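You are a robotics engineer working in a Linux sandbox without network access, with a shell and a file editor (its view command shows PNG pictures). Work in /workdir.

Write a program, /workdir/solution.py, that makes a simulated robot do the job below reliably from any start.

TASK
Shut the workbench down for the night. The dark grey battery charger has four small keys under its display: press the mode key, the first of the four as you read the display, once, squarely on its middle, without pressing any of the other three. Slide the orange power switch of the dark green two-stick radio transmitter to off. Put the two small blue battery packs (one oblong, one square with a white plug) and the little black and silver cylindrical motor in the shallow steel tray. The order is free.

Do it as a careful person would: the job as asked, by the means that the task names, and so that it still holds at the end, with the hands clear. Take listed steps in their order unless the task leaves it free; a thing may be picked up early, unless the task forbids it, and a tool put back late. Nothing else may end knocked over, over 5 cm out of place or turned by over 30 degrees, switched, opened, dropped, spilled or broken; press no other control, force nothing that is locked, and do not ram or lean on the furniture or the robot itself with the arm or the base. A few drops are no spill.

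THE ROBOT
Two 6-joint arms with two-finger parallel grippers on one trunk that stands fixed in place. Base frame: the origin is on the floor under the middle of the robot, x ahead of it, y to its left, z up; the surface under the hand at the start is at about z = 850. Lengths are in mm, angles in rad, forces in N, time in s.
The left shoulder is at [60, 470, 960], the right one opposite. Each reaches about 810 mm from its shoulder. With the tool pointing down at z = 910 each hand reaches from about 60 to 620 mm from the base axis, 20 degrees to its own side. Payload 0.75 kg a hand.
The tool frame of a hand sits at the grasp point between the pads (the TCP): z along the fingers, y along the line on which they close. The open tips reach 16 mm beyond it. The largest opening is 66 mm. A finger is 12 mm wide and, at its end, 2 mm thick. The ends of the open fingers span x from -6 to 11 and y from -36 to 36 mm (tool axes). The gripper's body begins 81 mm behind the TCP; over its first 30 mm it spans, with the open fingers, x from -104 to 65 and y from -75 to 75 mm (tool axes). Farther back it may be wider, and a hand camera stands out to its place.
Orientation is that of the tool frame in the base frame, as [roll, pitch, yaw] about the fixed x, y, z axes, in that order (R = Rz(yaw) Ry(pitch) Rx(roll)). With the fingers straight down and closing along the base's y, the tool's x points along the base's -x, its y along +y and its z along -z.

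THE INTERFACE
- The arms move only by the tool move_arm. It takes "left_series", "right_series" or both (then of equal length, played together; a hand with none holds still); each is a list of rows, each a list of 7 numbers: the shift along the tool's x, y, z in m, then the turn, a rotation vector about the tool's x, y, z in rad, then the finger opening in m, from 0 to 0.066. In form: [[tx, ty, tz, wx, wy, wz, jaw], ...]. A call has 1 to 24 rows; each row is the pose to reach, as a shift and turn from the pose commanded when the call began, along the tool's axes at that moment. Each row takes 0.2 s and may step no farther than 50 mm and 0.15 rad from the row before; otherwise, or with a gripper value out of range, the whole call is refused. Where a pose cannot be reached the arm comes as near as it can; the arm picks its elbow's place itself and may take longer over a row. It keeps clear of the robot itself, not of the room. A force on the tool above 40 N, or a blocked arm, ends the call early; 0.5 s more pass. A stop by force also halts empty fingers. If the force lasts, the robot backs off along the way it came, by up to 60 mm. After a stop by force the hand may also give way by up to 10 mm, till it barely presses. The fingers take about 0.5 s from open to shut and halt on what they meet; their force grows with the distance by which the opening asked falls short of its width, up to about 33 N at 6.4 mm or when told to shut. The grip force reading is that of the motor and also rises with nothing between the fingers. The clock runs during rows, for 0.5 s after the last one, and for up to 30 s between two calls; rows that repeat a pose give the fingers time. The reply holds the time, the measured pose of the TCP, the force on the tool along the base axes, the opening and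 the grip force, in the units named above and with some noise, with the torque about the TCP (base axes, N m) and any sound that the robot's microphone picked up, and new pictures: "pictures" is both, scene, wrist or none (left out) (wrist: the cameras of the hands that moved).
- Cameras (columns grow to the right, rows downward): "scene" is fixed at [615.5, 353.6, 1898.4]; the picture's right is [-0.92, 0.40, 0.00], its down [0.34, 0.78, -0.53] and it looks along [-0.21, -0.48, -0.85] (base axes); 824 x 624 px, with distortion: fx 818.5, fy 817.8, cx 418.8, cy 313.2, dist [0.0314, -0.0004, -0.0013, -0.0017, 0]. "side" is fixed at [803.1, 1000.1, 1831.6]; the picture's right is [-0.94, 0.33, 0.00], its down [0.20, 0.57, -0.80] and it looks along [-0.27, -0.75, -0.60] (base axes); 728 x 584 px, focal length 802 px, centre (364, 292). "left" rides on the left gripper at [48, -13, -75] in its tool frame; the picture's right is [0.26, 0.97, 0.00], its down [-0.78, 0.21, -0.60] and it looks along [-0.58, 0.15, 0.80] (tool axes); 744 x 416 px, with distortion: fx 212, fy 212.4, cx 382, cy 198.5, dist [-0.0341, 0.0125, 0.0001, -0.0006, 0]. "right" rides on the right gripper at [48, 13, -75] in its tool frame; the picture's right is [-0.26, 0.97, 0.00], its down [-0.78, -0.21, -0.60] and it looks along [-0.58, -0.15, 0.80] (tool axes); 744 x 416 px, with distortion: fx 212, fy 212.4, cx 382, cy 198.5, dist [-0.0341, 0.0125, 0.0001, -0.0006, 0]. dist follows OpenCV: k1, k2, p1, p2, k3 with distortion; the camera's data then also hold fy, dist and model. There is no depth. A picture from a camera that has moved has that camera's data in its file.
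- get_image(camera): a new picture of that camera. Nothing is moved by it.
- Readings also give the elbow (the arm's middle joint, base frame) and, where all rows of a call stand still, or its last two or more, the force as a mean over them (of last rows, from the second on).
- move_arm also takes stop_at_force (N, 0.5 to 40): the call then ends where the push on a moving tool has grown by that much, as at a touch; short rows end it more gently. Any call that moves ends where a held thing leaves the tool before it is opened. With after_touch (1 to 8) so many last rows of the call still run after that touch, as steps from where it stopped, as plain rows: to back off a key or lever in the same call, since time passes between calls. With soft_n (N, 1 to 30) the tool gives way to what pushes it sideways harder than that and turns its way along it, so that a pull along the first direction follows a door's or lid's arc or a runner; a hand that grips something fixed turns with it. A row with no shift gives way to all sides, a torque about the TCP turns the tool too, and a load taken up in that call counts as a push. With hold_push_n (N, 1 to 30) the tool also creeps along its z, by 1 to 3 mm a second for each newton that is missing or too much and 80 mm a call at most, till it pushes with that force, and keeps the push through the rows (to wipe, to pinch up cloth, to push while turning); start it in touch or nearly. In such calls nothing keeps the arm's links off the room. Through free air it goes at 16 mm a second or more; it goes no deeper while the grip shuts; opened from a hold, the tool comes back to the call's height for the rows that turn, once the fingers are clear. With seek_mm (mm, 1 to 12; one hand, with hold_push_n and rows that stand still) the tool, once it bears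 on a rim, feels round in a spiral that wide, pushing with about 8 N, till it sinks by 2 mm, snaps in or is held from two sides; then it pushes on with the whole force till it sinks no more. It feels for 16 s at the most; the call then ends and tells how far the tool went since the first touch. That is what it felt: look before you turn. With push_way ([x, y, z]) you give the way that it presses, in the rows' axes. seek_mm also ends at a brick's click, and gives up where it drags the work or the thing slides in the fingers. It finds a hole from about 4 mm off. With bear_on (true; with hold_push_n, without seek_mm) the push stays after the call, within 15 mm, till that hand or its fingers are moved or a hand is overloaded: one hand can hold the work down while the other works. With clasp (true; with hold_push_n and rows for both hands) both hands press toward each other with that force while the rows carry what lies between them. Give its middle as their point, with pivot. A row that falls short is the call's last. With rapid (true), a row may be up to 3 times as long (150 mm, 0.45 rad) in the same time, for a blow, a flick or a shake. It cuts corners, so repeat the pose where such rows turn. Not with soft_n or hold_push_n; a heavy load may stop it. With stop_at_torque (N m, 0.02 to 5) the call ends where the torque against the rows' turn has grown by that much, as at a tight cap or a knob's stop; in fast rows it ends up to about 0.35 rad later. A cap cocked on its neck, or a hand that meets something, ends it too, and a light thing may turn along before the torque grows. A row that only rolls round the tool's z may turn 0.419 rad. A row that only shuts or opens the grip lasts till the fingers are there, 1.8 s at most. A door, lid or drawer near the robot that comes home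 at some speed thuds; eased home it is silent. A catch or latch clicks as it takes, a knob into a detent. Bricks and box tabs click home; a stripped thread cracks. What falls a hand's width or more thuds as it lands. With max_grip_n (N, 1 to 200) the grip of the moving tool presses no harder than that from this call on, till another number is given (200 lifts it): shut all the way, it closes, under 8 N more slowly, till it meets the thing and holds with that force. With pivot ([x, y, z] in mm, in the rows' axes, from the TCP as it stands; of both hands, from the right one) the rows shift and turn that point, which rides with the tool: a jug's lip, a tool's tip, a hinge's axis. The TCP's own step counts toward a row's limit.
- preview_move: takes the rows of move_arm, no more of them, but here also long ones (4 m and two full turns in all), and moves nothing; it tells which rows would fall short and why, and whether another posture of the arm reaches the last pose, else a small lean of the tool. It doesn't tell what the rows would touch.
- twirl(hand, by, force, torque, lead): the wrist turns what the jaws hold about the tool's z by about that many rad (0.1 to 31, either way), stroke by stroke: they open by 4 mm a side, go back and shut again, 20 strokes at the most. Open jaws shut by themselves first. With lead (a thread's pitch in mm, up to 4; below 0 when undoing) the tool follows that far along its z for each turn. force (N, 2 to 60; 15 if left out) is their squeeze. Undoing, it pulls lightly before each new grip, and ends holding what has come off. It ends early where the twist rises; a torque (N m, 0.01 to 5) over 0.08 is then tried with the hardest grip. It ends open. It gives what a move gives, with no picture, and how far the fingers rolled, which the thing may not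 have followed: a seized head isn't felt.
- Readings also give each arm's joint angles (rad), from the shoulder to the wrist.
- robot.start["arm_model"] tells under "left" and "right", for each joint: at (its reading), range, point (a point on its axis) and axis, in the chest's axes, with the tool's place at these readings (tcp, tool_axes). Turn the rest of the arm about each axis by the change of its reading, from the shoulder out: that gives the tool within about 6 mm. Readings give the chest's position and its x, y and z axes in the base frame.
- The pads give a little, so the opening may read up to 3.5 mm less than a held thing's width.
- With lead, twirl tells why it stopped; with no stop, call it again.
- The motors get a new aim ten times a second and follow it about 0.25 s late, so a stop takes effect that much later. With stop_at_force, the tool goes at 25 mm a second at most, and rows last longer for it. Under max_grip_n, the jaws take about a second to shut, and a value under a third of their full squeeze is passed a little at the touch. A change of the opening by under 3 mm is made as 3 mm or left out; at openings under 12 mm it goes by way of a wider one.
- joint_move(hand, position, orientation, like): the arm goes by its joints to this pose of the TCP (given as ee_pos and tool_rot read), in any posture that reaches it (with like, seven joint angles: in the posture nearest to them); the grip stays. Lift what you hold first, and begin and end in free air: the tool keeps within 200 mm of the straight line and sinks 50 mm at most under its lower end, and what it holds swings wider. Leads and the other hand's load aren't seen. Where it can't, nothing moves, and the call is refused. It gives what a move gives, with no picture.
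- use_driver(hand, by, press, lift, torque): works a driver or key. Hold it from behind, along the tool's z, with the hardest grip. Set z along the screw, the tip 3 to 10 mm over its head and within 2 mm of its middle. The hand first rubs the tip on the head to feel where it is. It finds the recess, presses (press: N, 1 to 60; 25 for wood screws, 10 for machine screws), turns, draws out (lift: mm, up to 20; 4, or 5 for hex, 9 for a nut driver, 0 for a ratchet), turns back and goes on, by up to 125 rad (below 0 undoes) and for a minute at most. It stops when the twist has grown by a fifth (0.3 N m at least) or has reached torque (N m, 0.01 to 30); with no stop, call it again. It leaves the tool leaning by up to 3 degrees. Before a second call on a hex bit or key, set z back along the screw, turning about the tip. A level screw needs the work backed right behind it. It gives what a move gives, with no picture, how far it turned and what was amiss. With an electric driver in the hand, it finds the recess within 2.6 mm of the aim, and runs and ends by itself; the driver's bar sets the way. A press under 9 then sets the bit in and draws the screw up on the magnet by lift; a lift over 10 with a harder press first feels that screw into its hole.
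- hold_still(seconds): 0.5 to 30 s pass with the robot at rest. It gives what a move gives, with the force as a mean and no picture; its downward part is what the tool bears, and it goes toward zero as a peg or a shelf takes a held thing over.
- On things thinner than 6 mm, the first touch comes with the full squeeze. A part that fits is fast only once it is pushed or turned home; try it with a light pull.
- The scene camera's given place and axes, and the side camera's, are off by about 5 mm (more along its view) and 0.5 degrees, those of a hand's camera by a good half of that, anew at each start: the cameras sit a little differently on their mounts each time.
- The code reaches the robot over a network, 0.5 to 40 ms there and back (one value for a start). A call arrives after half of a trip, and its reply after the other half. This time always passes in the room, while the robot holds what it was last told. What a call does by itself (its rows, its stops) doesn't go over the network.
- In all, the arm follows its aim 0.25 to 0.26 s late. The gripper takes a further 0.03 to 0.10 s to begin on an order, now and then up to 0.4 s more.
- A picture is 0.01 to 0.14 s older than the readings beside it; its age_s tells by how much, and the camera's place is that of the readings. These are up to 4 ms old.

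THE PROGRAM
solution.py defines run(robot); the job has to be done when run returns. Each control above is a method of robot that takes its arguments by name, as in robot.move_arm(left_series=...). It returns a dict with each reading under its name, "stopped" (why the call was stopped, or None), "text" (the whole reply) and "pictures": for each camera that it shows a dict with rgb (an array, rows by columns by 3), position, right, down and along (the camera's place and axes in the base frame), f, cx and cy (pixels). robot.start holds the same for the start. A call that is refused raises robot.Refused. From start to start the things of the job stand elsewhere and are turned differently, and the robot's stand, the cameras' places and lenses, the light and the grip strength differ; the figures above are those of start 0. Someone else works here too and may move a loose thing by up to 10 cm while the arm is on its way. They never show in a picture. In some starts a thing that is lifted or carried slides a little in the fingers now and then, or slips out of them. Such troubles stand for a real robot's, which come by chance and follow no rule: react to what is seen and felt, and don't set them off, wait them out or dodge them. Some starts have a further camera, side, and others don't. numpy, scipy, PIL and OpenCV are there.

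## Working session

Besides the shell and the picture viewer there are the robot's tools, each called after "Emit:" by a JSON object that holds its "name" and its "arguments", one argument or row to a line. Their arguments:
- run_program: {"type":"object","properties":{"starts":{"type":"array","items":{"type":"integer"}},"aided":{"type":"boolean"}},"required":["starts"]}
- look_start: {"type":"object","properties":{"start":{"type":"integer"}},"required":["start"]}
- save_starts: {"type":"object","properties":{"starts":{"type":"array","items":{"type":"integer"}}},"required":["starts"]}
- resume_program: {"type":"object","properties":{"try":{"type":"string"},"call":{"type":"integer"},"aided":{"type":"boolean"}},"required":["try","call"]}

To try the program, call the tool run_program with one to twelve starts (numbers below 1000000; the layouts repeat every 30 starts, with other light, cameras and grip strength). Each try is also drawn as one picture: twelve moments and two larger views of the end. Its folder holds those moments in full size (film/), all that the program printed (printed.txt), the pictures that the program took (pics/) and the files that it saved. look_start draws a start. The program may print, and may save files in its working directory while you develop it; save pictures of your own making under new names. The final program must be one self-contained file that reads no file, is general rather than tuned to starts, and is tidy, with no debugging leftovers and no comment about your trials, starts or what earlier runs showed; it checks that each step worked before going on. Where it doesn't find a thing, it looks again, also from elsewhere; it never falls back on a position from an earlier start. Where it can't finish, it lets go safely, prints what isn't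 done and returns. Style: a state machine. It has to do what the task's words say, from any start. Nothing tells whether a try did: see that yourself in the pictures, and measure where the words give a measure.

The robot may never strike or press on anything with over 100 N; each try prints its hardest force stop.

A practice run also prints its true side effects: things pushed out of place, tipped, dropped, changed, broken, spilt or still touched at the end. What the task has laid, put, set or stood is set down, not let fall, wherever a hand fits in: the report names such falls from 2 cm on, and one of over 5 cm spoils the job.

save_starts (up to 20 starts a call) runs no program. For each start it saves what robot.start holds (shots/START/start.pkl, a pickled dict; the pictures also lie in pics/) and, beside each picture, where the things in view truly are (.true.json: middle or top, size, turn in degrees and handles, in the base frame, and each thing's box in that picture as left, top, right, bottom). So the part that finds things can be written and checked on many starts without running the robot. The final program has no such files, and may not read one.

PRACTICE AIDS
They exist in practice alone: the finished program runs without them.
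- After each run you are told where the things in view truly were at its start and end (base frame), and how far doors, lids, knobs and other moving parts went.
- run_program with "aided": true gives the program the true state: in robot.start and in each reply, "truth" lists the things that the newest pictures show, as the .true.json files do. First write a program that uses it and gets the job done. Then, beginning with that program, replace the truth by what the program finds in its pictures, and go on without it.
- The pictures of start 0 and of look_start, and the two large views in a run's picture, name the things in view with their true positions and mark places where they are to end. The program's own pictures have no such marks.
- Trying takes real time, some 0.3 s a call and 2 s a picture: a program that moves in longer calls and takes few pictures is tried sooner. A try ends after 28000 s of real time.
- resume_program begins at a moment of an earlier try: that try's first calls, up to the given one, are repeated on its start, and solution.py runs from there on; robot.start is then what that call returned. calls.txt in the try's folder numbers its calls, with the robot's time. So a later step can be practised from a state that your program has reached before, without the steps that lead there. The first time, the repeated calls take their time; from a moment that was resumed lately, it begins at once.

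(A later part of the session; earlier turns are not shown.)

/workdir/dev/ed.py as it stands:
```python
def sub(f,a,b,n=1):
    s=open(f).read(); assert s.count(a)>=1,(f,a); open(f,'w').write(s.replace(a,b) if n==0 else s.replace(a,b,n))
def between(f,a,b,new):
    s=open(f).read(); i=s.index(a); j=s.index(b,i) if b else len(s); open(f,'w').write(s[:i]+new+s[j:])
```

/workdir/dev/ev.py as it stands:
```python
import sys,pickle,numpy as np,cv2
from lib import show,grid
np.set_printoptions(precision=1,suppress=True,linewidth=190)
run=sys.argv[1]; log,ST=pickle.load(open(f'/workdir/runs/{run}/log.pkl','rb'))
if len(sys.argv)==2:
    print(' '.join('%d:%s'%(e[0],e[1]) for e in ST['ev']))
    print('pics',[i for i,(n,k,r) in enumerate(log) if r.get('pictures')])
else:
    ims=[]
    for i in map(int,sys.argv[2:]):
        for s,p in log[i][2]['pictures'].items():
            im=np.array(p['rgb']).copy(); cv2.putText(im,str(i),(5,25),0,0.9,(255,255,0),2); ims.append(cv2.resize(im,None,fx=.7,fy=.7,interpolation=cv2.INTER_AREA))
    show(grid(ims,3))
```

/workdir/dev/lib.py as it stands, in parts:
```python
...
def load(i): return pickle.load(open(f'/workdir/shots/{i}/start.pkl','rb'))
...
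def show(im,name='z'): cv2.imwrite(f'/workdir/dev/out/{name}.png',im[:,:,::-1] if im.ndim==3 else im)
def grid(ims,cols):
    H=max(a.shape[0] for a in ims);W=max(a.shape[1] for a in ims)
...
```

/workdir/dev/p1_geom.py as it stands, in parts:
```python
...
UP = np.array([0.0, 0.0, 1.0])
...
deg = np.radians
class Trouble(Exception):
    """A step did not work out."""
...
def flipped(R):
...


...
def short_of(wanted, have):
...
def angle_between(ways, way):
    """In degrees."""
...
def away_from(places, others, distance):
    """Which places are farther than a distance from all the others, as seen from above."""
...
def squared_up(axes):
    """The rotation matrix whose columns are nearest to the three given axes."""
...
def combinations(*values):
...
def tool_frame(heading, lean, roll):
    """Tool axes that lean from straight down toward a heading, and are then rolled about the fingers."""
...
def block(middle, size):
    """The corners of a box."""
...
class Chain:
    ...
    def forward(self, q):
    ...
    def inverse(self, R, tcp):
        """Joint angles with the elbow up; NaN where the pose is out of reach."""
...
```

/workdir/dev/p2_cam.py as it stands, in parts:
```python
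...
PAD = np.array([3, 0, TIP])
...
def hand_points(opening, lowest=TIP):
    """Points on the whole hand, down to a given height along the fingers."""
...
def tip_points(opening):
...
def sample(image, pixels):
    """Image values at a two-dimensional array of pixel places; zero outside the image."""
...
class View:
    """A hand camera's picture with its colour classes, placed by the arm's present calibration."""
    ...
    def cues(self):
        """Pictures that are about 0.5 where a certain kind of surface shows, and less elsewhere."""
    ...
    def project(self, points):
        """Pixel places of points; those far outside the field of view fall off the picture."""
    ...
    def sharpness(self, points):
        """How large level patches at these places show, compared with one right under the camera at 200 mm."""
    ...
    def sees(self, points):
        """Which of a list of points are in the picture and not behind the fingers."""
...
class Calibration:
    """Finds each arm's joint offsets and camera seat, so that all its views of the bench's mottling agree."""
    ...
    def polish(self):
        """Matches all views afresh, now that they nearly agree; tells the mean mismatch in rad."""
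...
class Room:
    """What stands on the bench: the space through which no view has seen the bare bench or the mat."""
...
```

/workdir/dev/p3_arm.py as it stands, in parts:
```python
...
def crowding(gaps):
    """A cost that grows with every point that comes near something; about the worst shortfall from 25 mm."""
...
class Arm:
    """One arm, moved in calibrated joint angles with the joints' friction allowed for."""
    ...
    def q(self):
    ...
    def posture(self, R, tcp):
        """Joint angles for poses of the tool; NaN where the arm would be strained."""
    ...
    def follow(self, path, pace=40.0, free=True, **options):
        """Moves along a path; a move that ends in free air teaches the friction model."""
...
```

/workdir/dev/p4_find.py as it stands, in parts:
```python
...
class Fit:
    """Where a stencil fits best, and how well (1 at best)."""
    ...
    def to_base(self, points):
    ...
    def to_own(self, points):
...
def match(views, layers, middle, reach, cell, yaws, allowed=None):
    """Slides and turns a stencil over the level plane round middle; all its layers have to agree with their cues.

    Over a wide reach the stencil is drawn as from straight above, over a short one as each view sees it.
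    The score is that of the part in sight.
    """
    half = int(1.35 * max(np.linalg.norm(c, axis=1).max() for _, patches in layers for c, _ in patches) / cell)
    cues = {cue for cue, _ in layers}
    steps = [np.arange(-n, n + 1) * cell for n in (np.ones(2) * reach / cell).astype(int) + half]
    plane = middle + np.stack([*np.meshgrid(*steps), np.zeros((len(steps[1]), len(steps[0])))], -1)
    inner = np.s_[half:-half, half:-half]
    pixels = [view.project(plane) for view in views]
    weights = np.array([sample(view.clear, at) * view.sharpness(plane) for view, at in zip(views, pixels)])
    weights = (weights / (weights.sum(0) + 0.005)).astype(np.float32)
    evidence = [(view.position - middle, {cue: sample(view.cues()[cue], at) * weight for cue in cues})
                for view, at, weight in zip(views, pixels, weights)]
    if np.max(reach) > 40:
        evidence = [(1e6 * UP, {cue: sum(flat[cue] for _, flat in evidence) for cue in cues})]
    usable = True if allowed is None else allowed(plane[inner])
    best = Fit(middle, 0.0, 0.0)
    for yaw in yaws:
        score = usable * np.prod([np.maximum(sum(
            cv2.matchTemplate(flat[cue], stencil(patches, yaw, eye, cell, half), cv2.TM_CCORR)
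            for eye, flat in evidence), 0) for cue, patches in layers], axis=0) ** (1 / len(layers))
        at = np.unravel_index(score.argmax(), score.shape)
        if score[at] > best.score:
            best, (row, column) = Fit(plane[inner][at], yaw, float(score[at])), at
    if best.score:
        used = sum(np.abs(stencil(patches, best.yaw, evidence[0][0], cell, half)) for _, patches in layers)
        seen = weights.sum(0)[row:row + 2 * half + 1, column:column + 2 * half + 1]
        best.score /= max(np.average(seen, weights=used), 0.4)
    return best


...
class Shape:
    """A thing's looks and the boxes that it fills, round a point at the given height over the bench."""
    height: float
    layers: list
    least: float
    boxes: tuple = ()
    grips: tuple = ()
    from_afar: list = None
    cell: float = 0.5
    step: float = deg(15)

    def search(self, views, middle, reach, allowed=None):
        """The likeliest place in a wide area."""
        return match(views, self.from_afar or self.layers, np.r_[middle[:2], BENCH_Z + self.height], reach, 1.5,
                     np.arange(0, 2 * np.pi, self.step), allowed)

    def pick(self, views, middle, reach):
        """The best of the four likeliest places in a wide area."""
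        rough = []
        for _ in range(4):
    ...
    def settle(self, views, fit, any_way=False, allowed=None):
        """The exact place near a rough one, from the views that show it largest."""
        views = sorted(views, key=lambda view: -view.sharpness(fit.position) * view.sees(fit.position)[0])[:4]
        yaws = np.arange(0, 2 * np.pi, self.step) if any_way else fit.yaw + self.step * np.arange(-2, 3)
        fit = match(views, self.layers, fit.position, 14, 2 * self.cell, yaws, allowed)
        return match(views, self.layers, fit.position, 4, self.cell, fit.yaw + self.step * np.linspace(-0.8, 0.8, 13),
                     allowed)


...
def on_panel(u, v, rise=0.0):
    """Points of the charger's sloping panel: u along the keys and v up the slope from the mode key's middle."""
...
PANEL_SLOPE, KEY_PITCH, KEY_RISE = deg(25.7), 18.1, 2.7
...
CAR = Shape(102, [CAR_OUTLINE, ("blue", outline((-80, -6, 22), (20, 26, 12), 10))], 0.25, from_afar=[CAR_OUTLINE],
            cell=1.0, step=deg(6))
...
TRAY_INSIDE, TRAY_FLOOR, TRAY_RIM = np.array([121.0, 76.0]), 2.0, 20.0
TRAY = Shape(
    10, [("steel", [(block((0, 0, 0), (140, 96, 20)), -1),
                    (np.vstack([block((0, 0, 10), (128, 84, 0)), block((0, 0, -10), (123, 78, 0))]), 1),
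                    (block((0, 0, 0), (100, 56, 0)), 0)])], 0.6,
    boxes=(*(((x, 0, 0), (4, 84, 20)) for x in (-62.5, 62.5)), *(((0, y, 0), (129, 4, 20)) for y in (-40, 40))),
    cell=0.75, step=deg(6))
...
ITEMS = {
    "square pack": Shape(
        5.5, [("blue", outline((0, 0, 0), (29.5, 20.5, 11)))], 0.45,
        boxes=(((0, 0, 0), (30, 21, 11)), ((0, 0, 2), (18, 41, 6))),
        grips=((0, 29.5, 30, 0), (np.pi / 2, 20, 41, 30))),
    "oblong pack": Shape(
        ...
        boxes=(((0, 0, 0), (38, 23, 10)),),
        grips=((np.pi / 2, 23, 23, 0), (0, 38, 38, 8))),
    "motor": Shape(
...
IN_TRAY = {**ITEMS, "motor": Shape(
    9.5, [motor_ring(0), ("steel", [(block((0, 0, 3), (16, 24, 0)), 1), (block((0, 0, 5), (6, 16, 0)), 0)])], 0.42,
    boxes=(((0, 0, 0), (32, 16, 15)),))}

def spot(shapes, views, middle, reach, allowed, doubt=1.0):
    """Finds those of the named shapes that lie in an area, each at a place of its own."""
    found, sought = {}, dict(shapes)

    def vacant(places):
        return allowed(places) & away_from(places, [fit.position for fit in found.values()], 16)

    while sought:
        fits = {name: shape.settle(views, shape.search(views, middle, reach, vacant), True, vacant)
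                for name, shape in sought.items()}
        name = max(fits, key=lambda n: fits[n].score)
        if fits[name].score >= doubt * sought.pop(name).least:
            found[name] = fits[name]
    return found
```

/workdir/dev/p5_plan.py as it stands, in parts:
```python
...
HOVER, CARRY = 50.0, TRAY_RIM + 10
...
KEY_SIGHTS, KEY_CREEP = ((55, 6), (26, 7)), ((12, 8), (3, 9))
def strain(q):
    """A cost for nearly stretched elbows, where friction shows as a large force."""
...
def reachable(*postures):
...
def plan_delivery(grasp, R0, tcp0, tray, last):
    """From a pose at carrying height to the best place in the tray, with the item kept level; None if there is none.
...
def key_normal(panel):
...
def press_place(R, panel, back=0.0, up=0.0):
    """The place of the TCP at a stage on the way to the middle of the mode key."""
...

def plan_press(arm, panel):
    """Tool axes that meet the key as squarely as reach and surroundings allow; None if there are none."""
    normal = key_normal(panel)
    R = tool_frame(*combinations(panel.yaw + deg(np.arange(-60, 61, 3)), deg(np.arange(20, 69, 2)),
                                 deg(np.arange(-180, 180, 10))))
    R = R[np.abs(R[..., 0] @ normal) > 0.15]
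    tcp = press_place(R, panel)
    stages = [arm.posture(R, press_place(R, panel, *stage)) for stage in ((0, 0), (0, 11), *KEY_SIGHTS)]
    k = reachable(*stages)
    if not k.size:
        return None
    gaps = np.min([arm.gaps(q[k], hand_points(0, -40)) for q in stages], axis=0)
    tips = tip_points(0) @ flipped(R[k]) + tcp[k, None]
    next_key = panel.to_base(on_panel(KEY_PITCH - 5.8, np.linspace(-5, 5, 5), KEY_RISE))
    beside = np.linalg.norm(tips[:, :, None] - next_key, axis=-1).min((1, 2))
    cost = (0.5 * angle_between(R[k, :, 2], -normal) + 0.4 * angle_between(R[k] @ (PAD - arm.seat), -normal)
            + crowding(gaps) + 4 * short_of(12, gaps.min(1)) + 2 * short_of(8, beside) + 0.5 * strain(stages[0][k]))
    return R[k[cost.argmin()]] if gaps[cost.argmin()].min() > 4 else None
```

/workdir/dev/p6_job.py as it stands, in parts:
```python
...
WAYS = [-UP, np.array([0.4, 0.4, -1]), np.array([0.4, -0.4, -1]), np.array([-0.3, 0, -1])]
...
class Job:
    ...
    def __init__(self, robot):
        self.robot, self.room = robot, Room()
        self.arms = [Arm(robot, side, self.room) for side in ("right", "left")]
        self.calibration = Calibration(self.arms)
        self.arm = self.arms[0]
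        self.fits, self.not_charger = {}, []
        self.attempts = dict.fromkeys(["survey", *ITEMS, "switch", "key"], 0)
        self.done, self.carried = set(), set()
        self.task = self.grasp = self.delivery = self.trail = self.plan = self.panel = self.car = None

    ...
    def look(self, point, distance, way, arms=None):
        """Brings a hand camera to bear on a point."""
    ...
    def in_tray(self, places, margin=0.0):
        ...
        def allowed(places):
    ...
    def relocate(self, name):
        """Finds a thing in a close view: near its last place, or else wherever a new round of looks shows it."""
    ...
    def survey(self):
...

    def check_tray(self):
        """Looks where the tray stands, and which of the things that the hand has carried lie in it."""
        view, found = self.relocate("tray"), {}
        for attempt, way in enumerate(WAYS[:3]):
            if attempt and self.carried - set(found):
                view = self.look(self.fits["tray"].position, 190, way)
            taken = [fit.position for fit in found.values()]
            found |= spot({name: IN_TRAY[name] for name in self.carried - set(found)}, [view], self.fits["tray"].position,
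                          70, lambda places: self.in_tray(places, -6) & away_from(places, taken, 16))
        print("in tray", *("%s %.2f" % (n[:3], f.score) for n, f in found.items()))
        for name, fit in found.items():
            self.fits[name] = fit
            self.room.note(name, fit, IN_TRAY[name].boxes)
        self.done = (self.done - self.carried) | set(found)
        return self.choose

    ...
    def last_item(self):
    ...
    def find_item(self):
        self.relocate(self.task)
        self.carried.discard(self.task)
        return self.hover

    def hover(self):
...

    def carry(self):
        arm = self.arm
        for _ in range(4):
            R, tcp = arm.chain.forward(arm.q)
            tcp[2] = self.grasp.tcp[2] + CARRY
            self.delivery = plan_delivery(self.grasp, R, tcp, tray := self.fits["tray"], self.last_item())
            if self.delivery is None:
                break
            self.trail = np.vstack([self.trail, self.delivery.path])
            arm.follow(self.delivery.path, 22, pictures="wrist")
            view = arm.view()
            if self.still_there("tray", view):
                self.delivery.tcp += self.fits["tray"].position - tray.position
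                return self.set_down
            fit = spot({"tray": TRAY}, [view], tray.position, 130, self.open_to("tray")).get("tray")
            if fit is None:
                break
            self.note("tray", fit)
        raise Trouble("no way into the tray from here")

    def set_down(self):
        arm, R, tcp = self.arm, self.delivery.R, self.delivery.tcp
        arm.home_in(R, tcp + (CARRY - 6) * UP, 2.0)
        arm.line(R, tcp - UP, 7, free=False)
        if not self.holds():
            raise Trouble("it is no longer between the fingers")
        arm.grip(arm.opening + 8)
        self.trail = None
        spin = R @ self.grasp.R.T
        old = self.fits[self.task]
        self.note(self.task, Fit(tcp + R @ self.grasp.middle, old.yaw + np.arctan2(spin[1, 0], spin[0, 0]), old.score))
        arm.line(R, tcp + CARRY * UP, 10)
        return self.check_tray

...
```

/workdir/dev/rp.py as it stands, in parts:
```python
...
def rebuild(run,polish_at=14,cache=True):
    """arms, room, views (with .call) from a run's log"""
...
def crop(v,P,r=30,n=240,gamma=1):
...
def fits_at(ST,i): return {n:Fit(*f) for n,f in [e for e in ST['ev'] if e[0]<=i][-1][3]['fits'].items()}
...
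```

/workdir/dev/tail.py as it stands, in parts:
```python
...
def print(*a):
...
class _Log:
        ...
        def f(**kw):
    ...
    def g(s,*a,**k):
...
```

```bash
cd /workdir/dev; for r in 018_start10 018_start11; do python ev.py $r; done; cat > q10.py <<'E'
from rp import *
ims=[]
def add(v,f):
    im,M=crop(v,f.position,110,330); cv2.putText(im,str(v.call),(3,20),0,0.6,(255,255,0),2); ims.append(im)
    ims.append(cv2.warpAffine(np.clip(128+250*v.cues()['steel'].astype('f4')*v.clear,0,255).astype('u1'),M,(330,330)))
for run,cs in (('018_start10',(27,41,47)),('018_start11',(28,49,68))):
    arms,room,V,TT,log,ST=rebuild(run)
    for i in cs: add([v for v in V if v.call>=i][0],fits_at(ST,22)['tray'])
show(grid(ims,4))
E
python q10.py
```

```text
0:choose 0:survey 19:check_tray 20:choose 20:find_item 21:hover 22:take_hold 26:carry 27:set_down 32:check_tray 33:choose 33:find_item 34:hover 35:take_hold 40:carry 41:set_down 45:check_tray 47:choose 47:find_item 48:hover 49:take_hold 54:carry 55:set_down 59:check_tray 60:choose 60:find_switch 64:slide_switch 74:choose 74:find_switch 75:slide_switch 84:choose 84:find_switch 85:choose 85:find_key 87:aim_at_key 96:press_key 97:leave_key 102:check_tray 104:choose 104:finish
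pics [0, 4, 5, 6, 7, 8, 9, 10, 13, 14, 15, 16, 17, 18, 19, 20, 21, 22, 24, 26, 27, 33, 34, 35, 38, 40, 41, 47, 48, 49, 52, 54, 55, 60, 64, 66, 71, 72, 75, 76, 79, 80, 81, 82, 85, 87, 90, 91, 101, 104]
0:choose 0:survey 19:check_tray 20:choose 20:find_item 22:hover 23:take_hold 27:carry 28:set_down 34:check_tray 35:choose 35:find_item 36:hover 41:take_hold 47:recover 47:let_go 48:check_tray 49:choose 49:find_item 52:hover 53:take_hold 57:carry 58:set_down 64:check_tray 68:choose 68:find_switch 69:slide_switch 78:choose 78:find_switch 79:choose 79:find_key 82:aim_at_key 89:press_key 90:leave_key 96:check_tray 100:choose 100:finish
pics [0, 4, 5, 6, 7, 8, 9, 10, 13, 14, 15, 16, 17, 18, 19, 20, 22, 23, 25, 27, 28, 35, 36, 41, 44, 46, 49, 52, 53, 55, 57, 58, 65, 66, 68, 69, 70, 73, 74, 75, 76, 79, 82, 84, 85, 95, 98, 100]
```

View /workdir/dev/out/z.png

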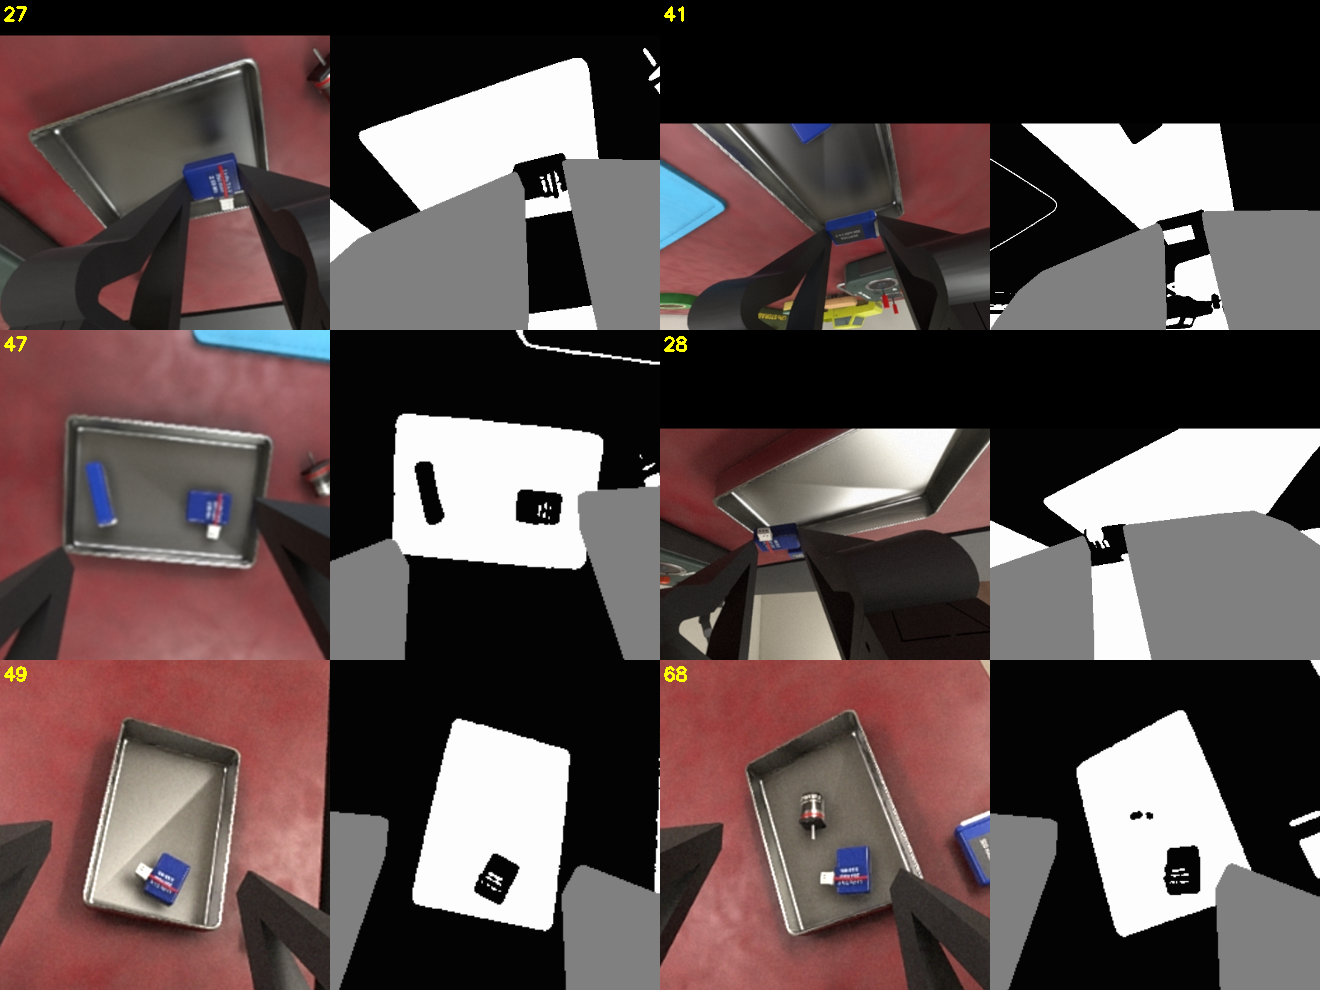

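```bash
cd /workdir/dev; python - <<'E'
from ed import *
between('p4_find.py','    pixels = [view.project(plane) for view in views]','    usable = True','''    evidence, weights = [], 0
    for view in views:
        at = view.project(plane)
        weight = sample(view.clear, at) * view.sharpness(plane)
        weights, flat = weights + weight, np.array([sample(view.cues()[cue], at) for cue in cues]) * weight
        if np.max(reach) <= 40:
            evidence.append((view.position - middle, flat))
        else:
            evidence = [(1e6 * UP, flat + sum(earlier for _, earlier in evidence))]
    evidence = [(eye, dict(zip(cues, np.float32(flat / (weights + 0.005))))) for eye, flat in evidence]
''')
sub('p4_find.py','''        seen = weights.sum(0)[row:row + 2 * half + 1, column:column + 2 * half + 1]
''','''        seen = (weights / (weights + 0.005))[row:row + 2 * half + 1, column:column + 2 * half + 1]
''')
sub('p4_find.py','cues = {cue for cue, _ in layers}','cues = sorted({cue for cue, _ in layers})')
between('p5_plan.py','def plan_press(',None,'''def plan_press(arm, panel):
    """Tool axes that meet the key as squarely as reach and surroundings allow; None if there are none."""
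    normal, best, lowest = key_normal(panel), None, np.inf
    next_key = panel.to_base(on_panel(KEY_PITCH - 5.8, np.linspace(-5, 5, 5), KEY_RISE))
    for heading in panel.yaw + deg(np.arange(-60, 61, 3)):
        R = tool_frame(heading, *combinations(deg(np.arange(20, 69, 2)), deg(np.arange(-180, 180, 10))))
        R = R[np.abs(R[..., 0] @ normal) > 0.15]
        stages = [arm.posture(R, press_place(R, panel, *stage)) for stage in ((0, 0), (0, 11), *KEY_SIGHTS)]
        k = reachable(*stages)
        if not k.size:
            continue
        R, gaps = R[k], np.min([arm.gaps(q[k], hand_points(0, -40)) for q in stages], axis=0)
        tips = tip_points(0) @ flipped(R) + press_place(R, panel)[:, None]
        beside = np.linalg.norm(tips[:, :, None] - next_key, axis=-1).min((1, 2))
        cost = (0.5 * angle_between(R[..., 2], -normal) + 0.4 * angle_between(R @ (PAD - arm.seat), -normal)
                + crowding(gaps) + 4 * short_of(12, gaps.min(1)) + 2 * short_of(8, beside) + 0.5 * strain(stages[0][k])
                + np.where(gaps.min(1) > 4, 0, np.inf))
        if cost.min() < lowest:
            best, lowest = R[cost.argmin()], cost.min()
    return best
''')
E
python q9.py | tr '\n' ';'; cat > q11.py <<'E'
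from rp import *
for run in sys.argv[1:]:
    arms,room,V,TT,log,ST=rebuild(run); out=[]
    for e in ST['ev']:
        if e[1]=='set_down':
            v=at(V,e[0]); old=fits_at(ST,e[0]-1)['tray']
            sc=lambda d:match([v],TRAY.layers,old.to_base(d),3,TRAY.cell,[old.yaw]).score
            out.append('%.2f (%s)'%(sc([0,0,0]),' '.join('%.2f'%sc(d) for d in ([20,0,0],[-20,0,0],[0,20,0],[0,-20,0]))))
    print(run,*out)
E
python q11.py 018_start1 018_start10 018_start11 017_start5 017_start6 017_start7 009_start21 009_start25 009_start2
```

```text
load 116 MB kept 107, 0.4s rss 234;carve 132 MB kept 0, 1.1s rss 364;tray 161 MB kept 104, 2.2s rss 418;radio 102 MB kept 13, 3.2s rss 480;car 112 MB kept 4, 10.6s rss 503;charger 214 MB kept 119, 5.6s rss 519;update 81 MB kept 6, 0.2s rss 526;press 27 MB kept 0, 2.3s rss 526;look 63 MB kept 0, 0.1s rss 526;fetch 42 MB kept 0, 2.1s rss 526;018_start1 0.83 (0.53 0.63 0.11 0.18) 0.83 (0.44 0.40 0.32 0.42) 0.94 (0.59 0.58 0.36 0.00)
018_start10 0.93 (0.46 0.51 0.22 0.40) 0.68 (0.78 0.83 0.00 0.00) 0.95 (0.50 0.81 0.19 0.17)
018_start11 0.65 (0.24 0.29 0.46 0.53) 0.83 (0.70 0.56 0.14 0.06)
017_start5 0.95 (0.51 0.60 0.35 0.14) 0.90 (0.32 0.24 0.56 0.38) 0.92 (0.63 0.61 0.23 0.18)
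017_start6 0.96 (0.38 0.26 0.47 0.65) 0.88 (0.39 0.39 0.59 0.15) 0.86 (0.65 0.56 0.27 0.21)
017_start7 0.77 (0.52 0.64 0.26 0.34) 0.93 (0.35 0.39 0.41 0.52) 0.84 (0.32 0.32 0.63 0.10)
009_start21 0.93 (0.64 0.48 0.34 0.18) 0.95 (0.32 0.52 0.32 0.35) 0.81 (0.70 0.80 0.00 0.10)
009_start25 0.89 (0.63 0.63 0.00 0.26) 0.86 (0.44 0.34 0.48 0.19) 0.91 (0.62 0.58 0.32 0.23)
009_start2 0.92 (0.00 0.34 0.62 0.64) 0.88 (0.31 0.41 0.29 0.54) 0.84 (0.66 0.59 0.24 0.00)
```

```bash
cd /workdir/dev; cat > q12.py <<'E'
from rp import *
for run in sys.argv[1:]:
    arms,room,V,TT,log,ST=rebuild(run); ev=ST['ev']; placed=[]; out=[]
    for k,e in enumerate(ev[:-1]):
        if e[1]=='set_down': placed.append(e[2])
        if e[1]=='check_tray' and placed:
            v=[v for v in V if v.call<=ev[k+1][0]][-1]; tray=Fit(*ev[k+1][3]['fits']['tray'])
            inside=lambda p:(np.abs(tray.to_own(p)[...,:2])<TRAY_INSIDE/2-6).all(-1)
            found=spot({n:IN_TRAY[n] for n in placed},[v],tray.position,70,inside,0.3); s=' '.join('%s %.2f'%(n[:3],f.score) for n,f in found.items())
            for n in ITEMS:
                if n not in placed:
                    s+=' !%s '%n[:3]+'/'.join('%.2f'%spot({n:IN_TRAY[n]},[v],tray.position,70,lambda p:inside(p)&away_from(p,[f.position for f in found.values()],r),0)[n].score for r in (16,22))
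            out.append(s)
    print(run,' | '.join(out))
E
python q12.py 018_start1 018_start10 018_start11 017_start5 017_start6 017_start7 009_start21 009_start25 009_start2
```

```text
018_start1 squ 0.84 !obl 0.48/0.39 !mot 0.20/0.16 | obl 0.87 squ 0.81 !mot 0.19/0.14 | obl 0.86 squ 0.81 mot 0.68 | obl 0.89 squ 0.82 mot 0.68
018_start10 squ 0.83 !obl 0.44/0.34 !mot 0.18/0.18 | squ 0.82 obl 0.46 !mot 0.18/0.18 | squ 0.82 mot 0.61 obl 0.48 | squ 0.82 mot 0.61 obl 0.47
018_start11 squ 0.70 !obl 0.38/0.24 !mot 0.16/0.14 | squ 0.73 !obl 0.45/0.39 !mot 0.24/0.16 | squ 0.78 mot 0.55 !obl 0.47/0.34 | squ 0.87 mot 0.52 !obl 0.19/0.11
017_start5 squ 0.79 !obl 0.48/0.40 !mot 0.19/0.18 | obl 0.86 squ 0.80 !mot 0.23/0.23 | obl 0.87 squ 0.82 mot 0.58
017_start6 squ 0.82 !obl 0.47/0.37 !mot 0.20/0.16 | obl 0.89 squ 0.82 !mot 0.18/0.18 | obl 0.89 squ 0.81 mot 0.62 | obl 0.88 squ 0.84 mot 0.63
017_start7 squ 0.71 !obl 0.39/0.28 !mot 0.19/0.33 | obl 0.85 squ 0.80 !mot 0.24/0.24 | obl 0.88 squ 0.78 mot 0.61
009_start21 squ 0.80 !obl 0.45/0.38 !mot 0.20/0.16 | obl 0.88 squ 0.81 !mot 0.16/0.16 | obl 0.89 squ 0.79 mot 0.56
009_start25 squ 0.82 !obl 0.44/0.35 !mot 0.21/0.21 | squ 0.79 !obl 0.44/0.38 !mot 0.17/0.19 | obl 0.91 squ 0.80 !mot 0.21/0.21 | obl 0.87 squ 0.85 mot 0.63
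009_start2 squ 0.80 !obl 0.43/0.34 !mot 0.21/0.21 | obl 0.90 squ 0.83 !mot 0.16/0.16 | obl 0.90 squ 0.82 mot 0.66
```

```bash
cd /workdir/dev; python - <<'E'
from ed import *
f='p6_job.py'
between('p4_find.py','def spot(',None,'''def spot(shapes, views, middle, reach, allowed, doubt=1.0, known=()):
    """Finds those of the named shapes that lie in an area, each at a place of its own, besides the known ones."""
    found = dict(known)
    sought = {name: shape for name, shape in shapes.items() if name not in found}

    def find(shape):
        def vacant(places):
            return allowed(places) & away_from(places, [fit.position for fit in found.values()], shape.width)
        return shape.settle(views, shape.search(views, middle, reach, vacant), True, vacant)

    while sought:
        fits = {name: find(shape) for name, shape in sought.items()}
        name = max(fits, key=lambda n: fits[n].score)
        if fits[name].score >= doubt * sought.pop(name).least:
            found[name] = fits[name]
    return found
''')
sub('p4_find.py','    step: float = deg(15)\n','    step: float = deg(15)\n    width: float = 16\n')
sub('p4_find.py','grips=((0, 29.5, 30, 0), (np.pi / 2, 20, 41, 30))),','grips=((0, 29.5, 30, 0), (np.pi / 2, 20, 41, 30)), width=21),')
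sub('p4_find.py','grips=((np.pi / 2, 23, 23, 0), (0, 38, 38, 8))),','grips=((np.pi / 2, 23, 23, 0), (0, 38, 38, 8)), width=22),')
between(f,'    def check_tray(self):','        print("in tray"','''    def check_tray(self):
        """Looks where the tray stands, and which of the things that the hand has carried lie in it."""
        view, found = self.relocate("tray"), {}
        middle, shapes = self.fits["tray"].position, {name: IN_TRAY[name] for name in self.carried}
        for attempt, way in enumerate(WAYS[:3]):
            if attempt and self.carried - set(found):
                view = self.look(middle, 190, way)
            found = spot(shapes, [view], middle, 70, lambda places: self.in_tray(places, -6), 0.9, found)
            found = {name: fit for name, fit in found.items() if name in self.set_in or fit.score > 1.2 * shapes[name].least}
''')
sub(f,'self.done, self.carried = set(), set()','self.done, self.carried, self.set_in = set(), set(), set()')
sub(f,'''        self.carried.discard(self.task)
''','''        self.carried.discard(self.task)
        self.set_in.discard(self.task)
''')
sub(f,'''        self.trail = None
        spin''','''        self.trail = None
        self.set_in.add(self.task)
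        spin''')
between(f,'    def carry(self):','    def set_down(self):','''    def carry(self):
        arm, tray = self.arm, self.fits["tray"]
        R, tcp = arm.chain.forward(arm.q)
        tcp[2] = self.grasp.tcp[2] + CARRY
        self.delivery = plan_delivery(self.grasp, R, tcp, tray, self.last_item())
        if self.delivery is None:
            raise Trouble("no way into the tray from here")
        self.trail = np.vstack([self.trail, self.delivery.path])
        arm.follow(self.delivery.path, 22, pictures="wrist")
        if match([arm.view()], TRAY.layers, tray.position, 4, TRAY.cell, [tray.yaw]).score < 0.8 * TRAY.least:
            raise Trouble("the tray is no longer where it was")
        return self.set_down

''')
E
cat > q13.py <<'E'
from rp import *
FAR=(np.array([700, -50]), (170, 520))
for run in sys.argv[1:]:
    arms,room,S,TT=survey(run); K=np.array(TT['charger mode key']['centre'])+[-104,-119,69]; rough=[]; t=time.time()
    for _ in range(4): rough.append(CAR.search(S,*FAR,lambda at:away_from(at,[f.position for f in rough],50)))
    print(run,*['(%.0f,%.0f,%.0f)%.2f>'%(*(f.position-K)[:2],np.degrees(f.yaw),f.score)+(lambda g:'(%.0f,%.0f,%.0f)%.2f'%(*(g.position-K)[:2],np.degrees(g.yaw),g.score))(CAR.settle(S,f,True)) for f in rough],'| %.2f'%CAR.settle(S,Fit(K,0,0)).score)
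E
python q3.py; echo; python q13.py 017_start5 017_start1 017_start6 017_start7 018_start10 018_start11 009_start19 015_start18 015_start21 008_start0
```

```text
018_start1 018_start10 018_start11 018_start5 [Errno 2] No such file or directory: '/workdir/runs/018_start5/log.pkl'
018_start7 [Errno 2] No such file or directory: '/workdir/runs/018_start7/log.pkl'

017_start5 (-0,-2,180)0.31>(0,-0,1)0.33 (-78,-44,90)0.24>(-96,-26,251)0.13 (-23,808,348)0.23>(-41,824,292)0.13 (68,48,252)0.21>(52,60,248)0.10 | 0.33
017_start1 (4,-3,180)0.30>(3,-3,0)0.38 (-20,810,348)0.22>(-34,799,4)0.11 (-78,-52,264)0.23>(-96,-64,77)0.18 (70,54,78)0.21>(52,36,193)0.10 | 0.38
017_start6 (2,-2,180)0.29>(4,-0,1)0.36 (-80,-45,282)0.23>(-78,-43,268)0.09 (-24,814,348)0.22>(-36,802,9)0.16 (72,50,252)0.20>(54,60,253)0.10 | 0.37
017_start7 (-2,-0,180)0.32>(4,2,1)0.38 (-76,-58,270)0.25>(-94,-76,253)0.14 (-32,805,354)0.24>(-14,820,49)0.13 (81,-80,90)0.21>(81,-83,58)0.09 | 0.38
018_start10 (-6,-4,180)0.31>(2,-6,-2)0.37 (-42,798,180)0.25>(-60,816,135)0.10 (-82,-64,264)0.24>(-100,-82,256)0.16 (62,62,258)0.20>(50,80,118)0.18 | 0.37
018_start11 (2,-2,180)0.31>(2,0,0)0.42 (-75,-58,270)0.26>(-93,-76,250)0.15 (-46,800,180)0.23>(-54,810,295)0.09 (88,-83,270)0.22>(84,-82,56)0.10 | 0.42
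009_start19 (4,2,180)0.29>(8,1,1)0.35 (-75,-42,282)0.24>(-60,-56,123)0.20 (74,58,78)0.21>(62,52,303)0.13 (28,-80,240)0.23>(46,-72,90)0.20 | 0.35
015_start18 (6,6,180)0.29>(4,7,1)0.43 (-47,820,354)0.23>(-32,816,18)0.19 (-82,-34,96)0.22>(-70,-32,348)0.11 (-24,774,354)0.21>(-26,792,2)0.16 | 0.43
015_start21 (-38,782,180)0.29>(-20,770,338)0.11 (3,-1,0)0.26>(1,-6,-1)0.46 (-80,-62,264)0.21>(-72,-80,278)0.16 (-72,16,90)0.20>(-72,22,88)0.15 | 0.46
008_start0 (-40,779,180)0.29>(-22,787,359)0.15 (-4,-7,180)0.26>(-0,-8,-1)0.47 (-81,-66,264)0.20>(-74,-84,278)0.17 (76,-170,276)0.20>(58,-182,81)0.26 | 0.47
```

```bash
cd /workdir/dev; ls ../runs/018_start5/pics | head -12 | tr '\n' ' '; cat ../runs/018_start5/pics/$(ls ../runs/018_start5/pics | grep 'left.json' | sed -n 2p) | tr -d ' \n'; echo; head -8 ../runs/018_start5/calls.txt | cut -c1-200
```

```text
000_left.json 000_left.png 000_right.json 000_right.png 000_scene.json 000_scene.png 000_side.json 000_side.png 005_left.json 005_left.png 006_left.json 006_left.png {"position":[229.7,318.2,1183.3],"right":[-0.2476,0.9689,-0.0026],"down":[0.7756,0.1999,0.5988],"along":[0.5807,0.1462,-0.8008],"f":212.0,"cx":382.0,"cy":198.5,"fy":212.4,"dist":[-0.0341,0.0125,0.0001,-0.0006,0],"model":"radial","age_s":0.03}
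1 1.4 s joint_move
2 2.1 s joint_move
3 5.7 s move_arm
4 8.5 s move_arm
5 10.9 s move_arm
6 14.6 s move_arm
7 18.6 s move_arm
8 23.6 s move_arm
```

```bash
cd /workdir/dev; cat > q14.py <<'E'
from rp import *
import json
FAR=(np.array([700, -50]), (170, 520))
d='/workdir/runs/018_start5/pics/'; start=pickle.load(open('/workdir/runs/017_start5/log.pkl','rb'))[0][0][2]
class Rb: start=start
room=Room(); arms={s:Arm(Rb,s,room) for s in ('right','left')}; cal=Calibration(list(arms.values())); S=[]
for f in sorted(os.listdir(d)):
    if f.endswith('.json') and 0<int(f[:3])<=19:
        p=json.load(open(d+f)); p['rgb']=cv2.imread(d+f[:-4]+'png')[:,:,::-1].copy(); a=arms[f[4:-5]]
        R=squared_up([p[k] for k in('right','down','along')])@a.seat_axes.T; a.read=a.chain.inverse(R,np.array(p['position'])-R@a.seat); v=View(a,p); S.append(v); cal.add(v,26)
print(cal.polish(),[np.r_[np.degrees(a.error[:9]),a.error[9:]] for a in arms.values()])
a2,_,S2,_=survey('017_start5'); print([np.r_[np.degrees(a.error[:9]),a.error[9:]] for a in a2.values()])
K=np.array([654,-431,952.]); rough=[]
for _ in range(4): rough.append(CAR.search(S,*FAR,lambda at:away_from(at,[f.position for f in rough],50)))
print(*['(%.0f,%.0f,%.0f)%.2f>'%(*(f.position-K)[:2],np.degrees(f.yaw),f.score)+(lambda g:'(%.0f,%.0f,%.0f)%.2f'%(*(g.position-K)[:2],np.degrees(g.yaw),g.score))(CAR.settle(S,f,True)) for f in rough],'| %.2f'%CAR.settle(S,Fit(K,0,0)).score)
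ims=[]
for SS in (S,S2):
  for v in sorted(SS,key=lambda v:-v.sharpness(K)*v.sees(K)[0])[:4]:
    im,M=crop(v,K,170,330); ims.append(im)
    u=v.project(Fit(K,0,1).to_base(block((-80,-6,22),(20,26,12))))@M[:,:2].T+M[:,2]; cv2.polylines(im,[cv2.convexHull(u.astype('i4'))],1,(255,255,0),1)
show(grid(ims,4))
E
python q14.py
```

```text
0.0013576879803557 [array([ 1.1, -0.2, -0.2, -0.3, -0.3,  1.1,  0. , -0. , -0. ,  0.4,  1.1, -1.6]), array([ 0.5, -0. , -0. , -1.8, -1.1, -0.8,  0. , -0.2, -0. , -2.4,  2.7, -1.9])]
[array([ 0. ,  0.3, -0.1, -0.2, -0.4,  0.2, -0.2,  0.1, -0. ,  3. ,  3.9, -3.7]), array([ 0.3,  0. ,  0.1, -1.7, -1.2, -0.8,  0.2, -0.1, -0. , -3.5,  3.8, -3.2])]
(16,-3,180)0.28>(-1,-13,351)0.45 (-24,810,348)0.25>(-38,800,8)0.11 (-32,-20,342)0.26>(-14,-26,339)0.32 (50,240,96)0.24>(32,224,283)0.15 | 0.45
```

View /workdir/dev/out/z.png

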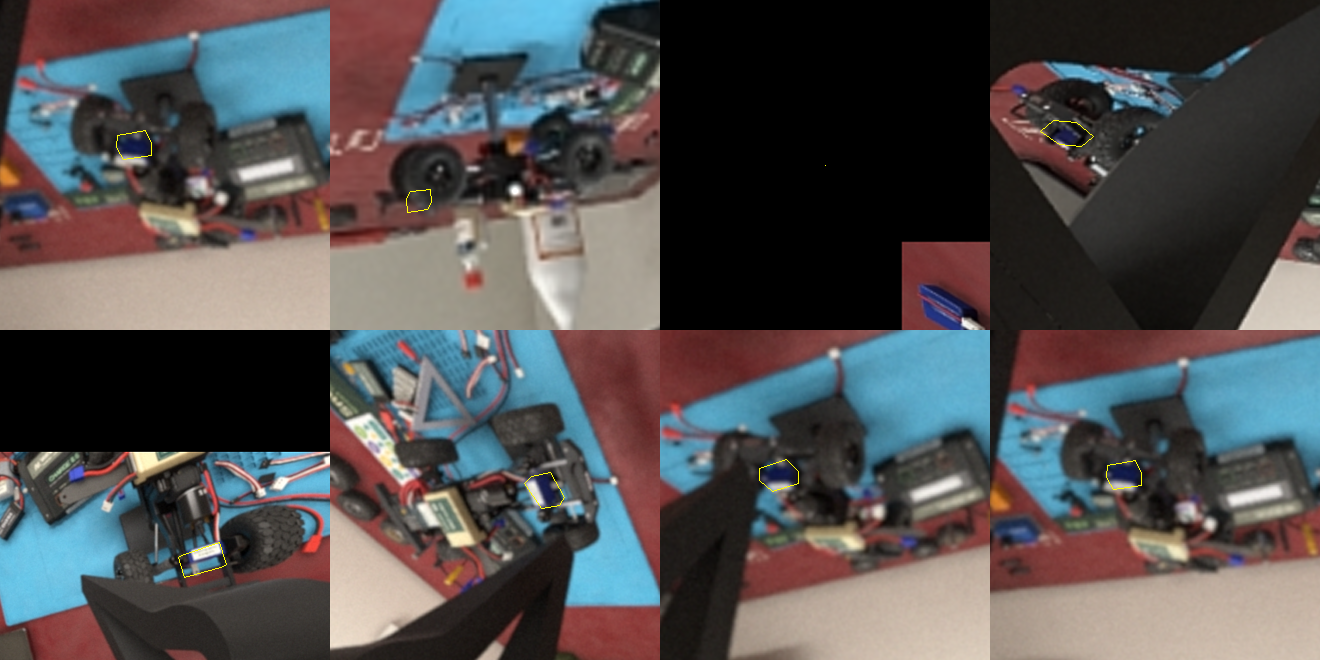

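```bash
cd /workdir/dev; cat > q13.py <<'E'
from rp import *
FAR=(np.array([700, -50]), (170, 520))
for run in sys.argv[1:]:
    arms,room,S,TT=survey(run); K=np.array(TT['charger mode key']['centre'])+[-104,-119,69]; t=time.time()
    out=[]
    for n in (4,8):
        for p in ([0,0,0],[-90,-55,0]):
            V=sorted(S,key=lambda v:-v.sharpness(K+p)*v.sees(K+p)[0])[:n]
            g=match(V,CAR.layers,K+p+[10,10,0],30,2,np.arange(0,2*np.pi,CAR.step)); out.append('(%.0f,%.0f,%.0f)%.2f'%(*(g.position-K)[:2],np.degrees(g.yaw),g.score))
            if p[0]==0: out.append('[%.2f %.2f]'%tuple(match(V,[l],g.position,2,2,[g.yaw]).score for l in CAR.layers))
    g=match(S,CAR.layers,np.r_[FAR[0],952],FAR[1],2,np.arange(0,2*np.pi,CAR.step))
    h=match(S,CAR.layers,np.r_[FAR[0],952],FAR[1],2,np.arange(0,2*np.pi,CAR.step),lambda at:away_from(at,[g.position],50))
    print(run,*out,'wide',*('(%.0f,%.0f,%.0f)%.2f'%(*(g.position-K)[:2],np.degrees(g.yaw),g.score) for g in (g,h)))
E
python q13.py 017_start5 017_start1 017_start7 018_start10 009_start19 015_start18 015_start21 008_start0
```

```text
017_start5 (0,-4,0)0.32 [0.36 0.29] (-96,-73,78)0.39 (0,-4,0)0.34 [0.38 0.29] (-98,-71,78)0.18 wide (58,-1,252)0.22 (6,37,204)0.22
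017_start1 (0,-4,0)0.36 [0.35 0.40] (-96,-69,78)0.18 (2,-4,0)0.37 [0.37 0.37] (-68,-15,228)0.14 wide (8,33,204)0.24 (74,-11,264)0.24
017_start7 (6,-8,354)0.37 [0.32 0.43] (-50,-75,294)0.16 (4,0,0)0.38 [0.37 0.40] (-50,-75,294)0.16 wide (17,3,354)0.24 (71,17,258)0.19
018_start10 (-2,-4,0)0.37 [0.33 0.40] (-50,-75,294)0.17 (-2,-4,0)0.38 [0.36 0.39] (-50,-75,294)0.18 wide (10,-1,354)0.24 (82,9,270)0.20
009_start19 (8,0,0)0.33 [0.41 0.27] (-56,-63,126)0.21 (8,0,0)0.31 [0.40 0.22] (-56,-63,126)0.21 wide (19,-3,354)0.24 (-41,-87,282)0.20
015_start18 (4,6,0)0.42 [0.33 0.51] (-50,-73,288)0.17 (4,6,0)0.42 [0.35 0.50] (-64,-17,342)0.16 wide (17,3,0)0.24 (-3,-49,318)0.21
015_start21 (0,-6,0)0.45 [0.39 0.51] (-70,-25,222)0.15 (0,-6,0)0.45 [0.40 0.49] (-50,-75,288)0.14 wide (81,-187,96)0.28 (25,-9,0)0.23
008_start0 (-2,-8,0)0.47 [0.39 0.54] (-86,-17,210)0.15 (-2,-8,0)0.45 [0.39 0.50] (-50,-75,294)0.15 wide (81,-189,96)0.25 (25,-5,6)0.22
```

```bash
cd /workdir/dev; python - <<'E'
from ed import *
sub('p4_find.py','view.sees(fit.position)[0])[:4]','view.sees(fit.position)[0])[:8]')
sub('p4_find.py','fit.position, 14, 2 * self.cell','fit.position, max(14, 26 * self.cell), 2 * self.cell')
E
./mk
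```

```text
(no output)
```

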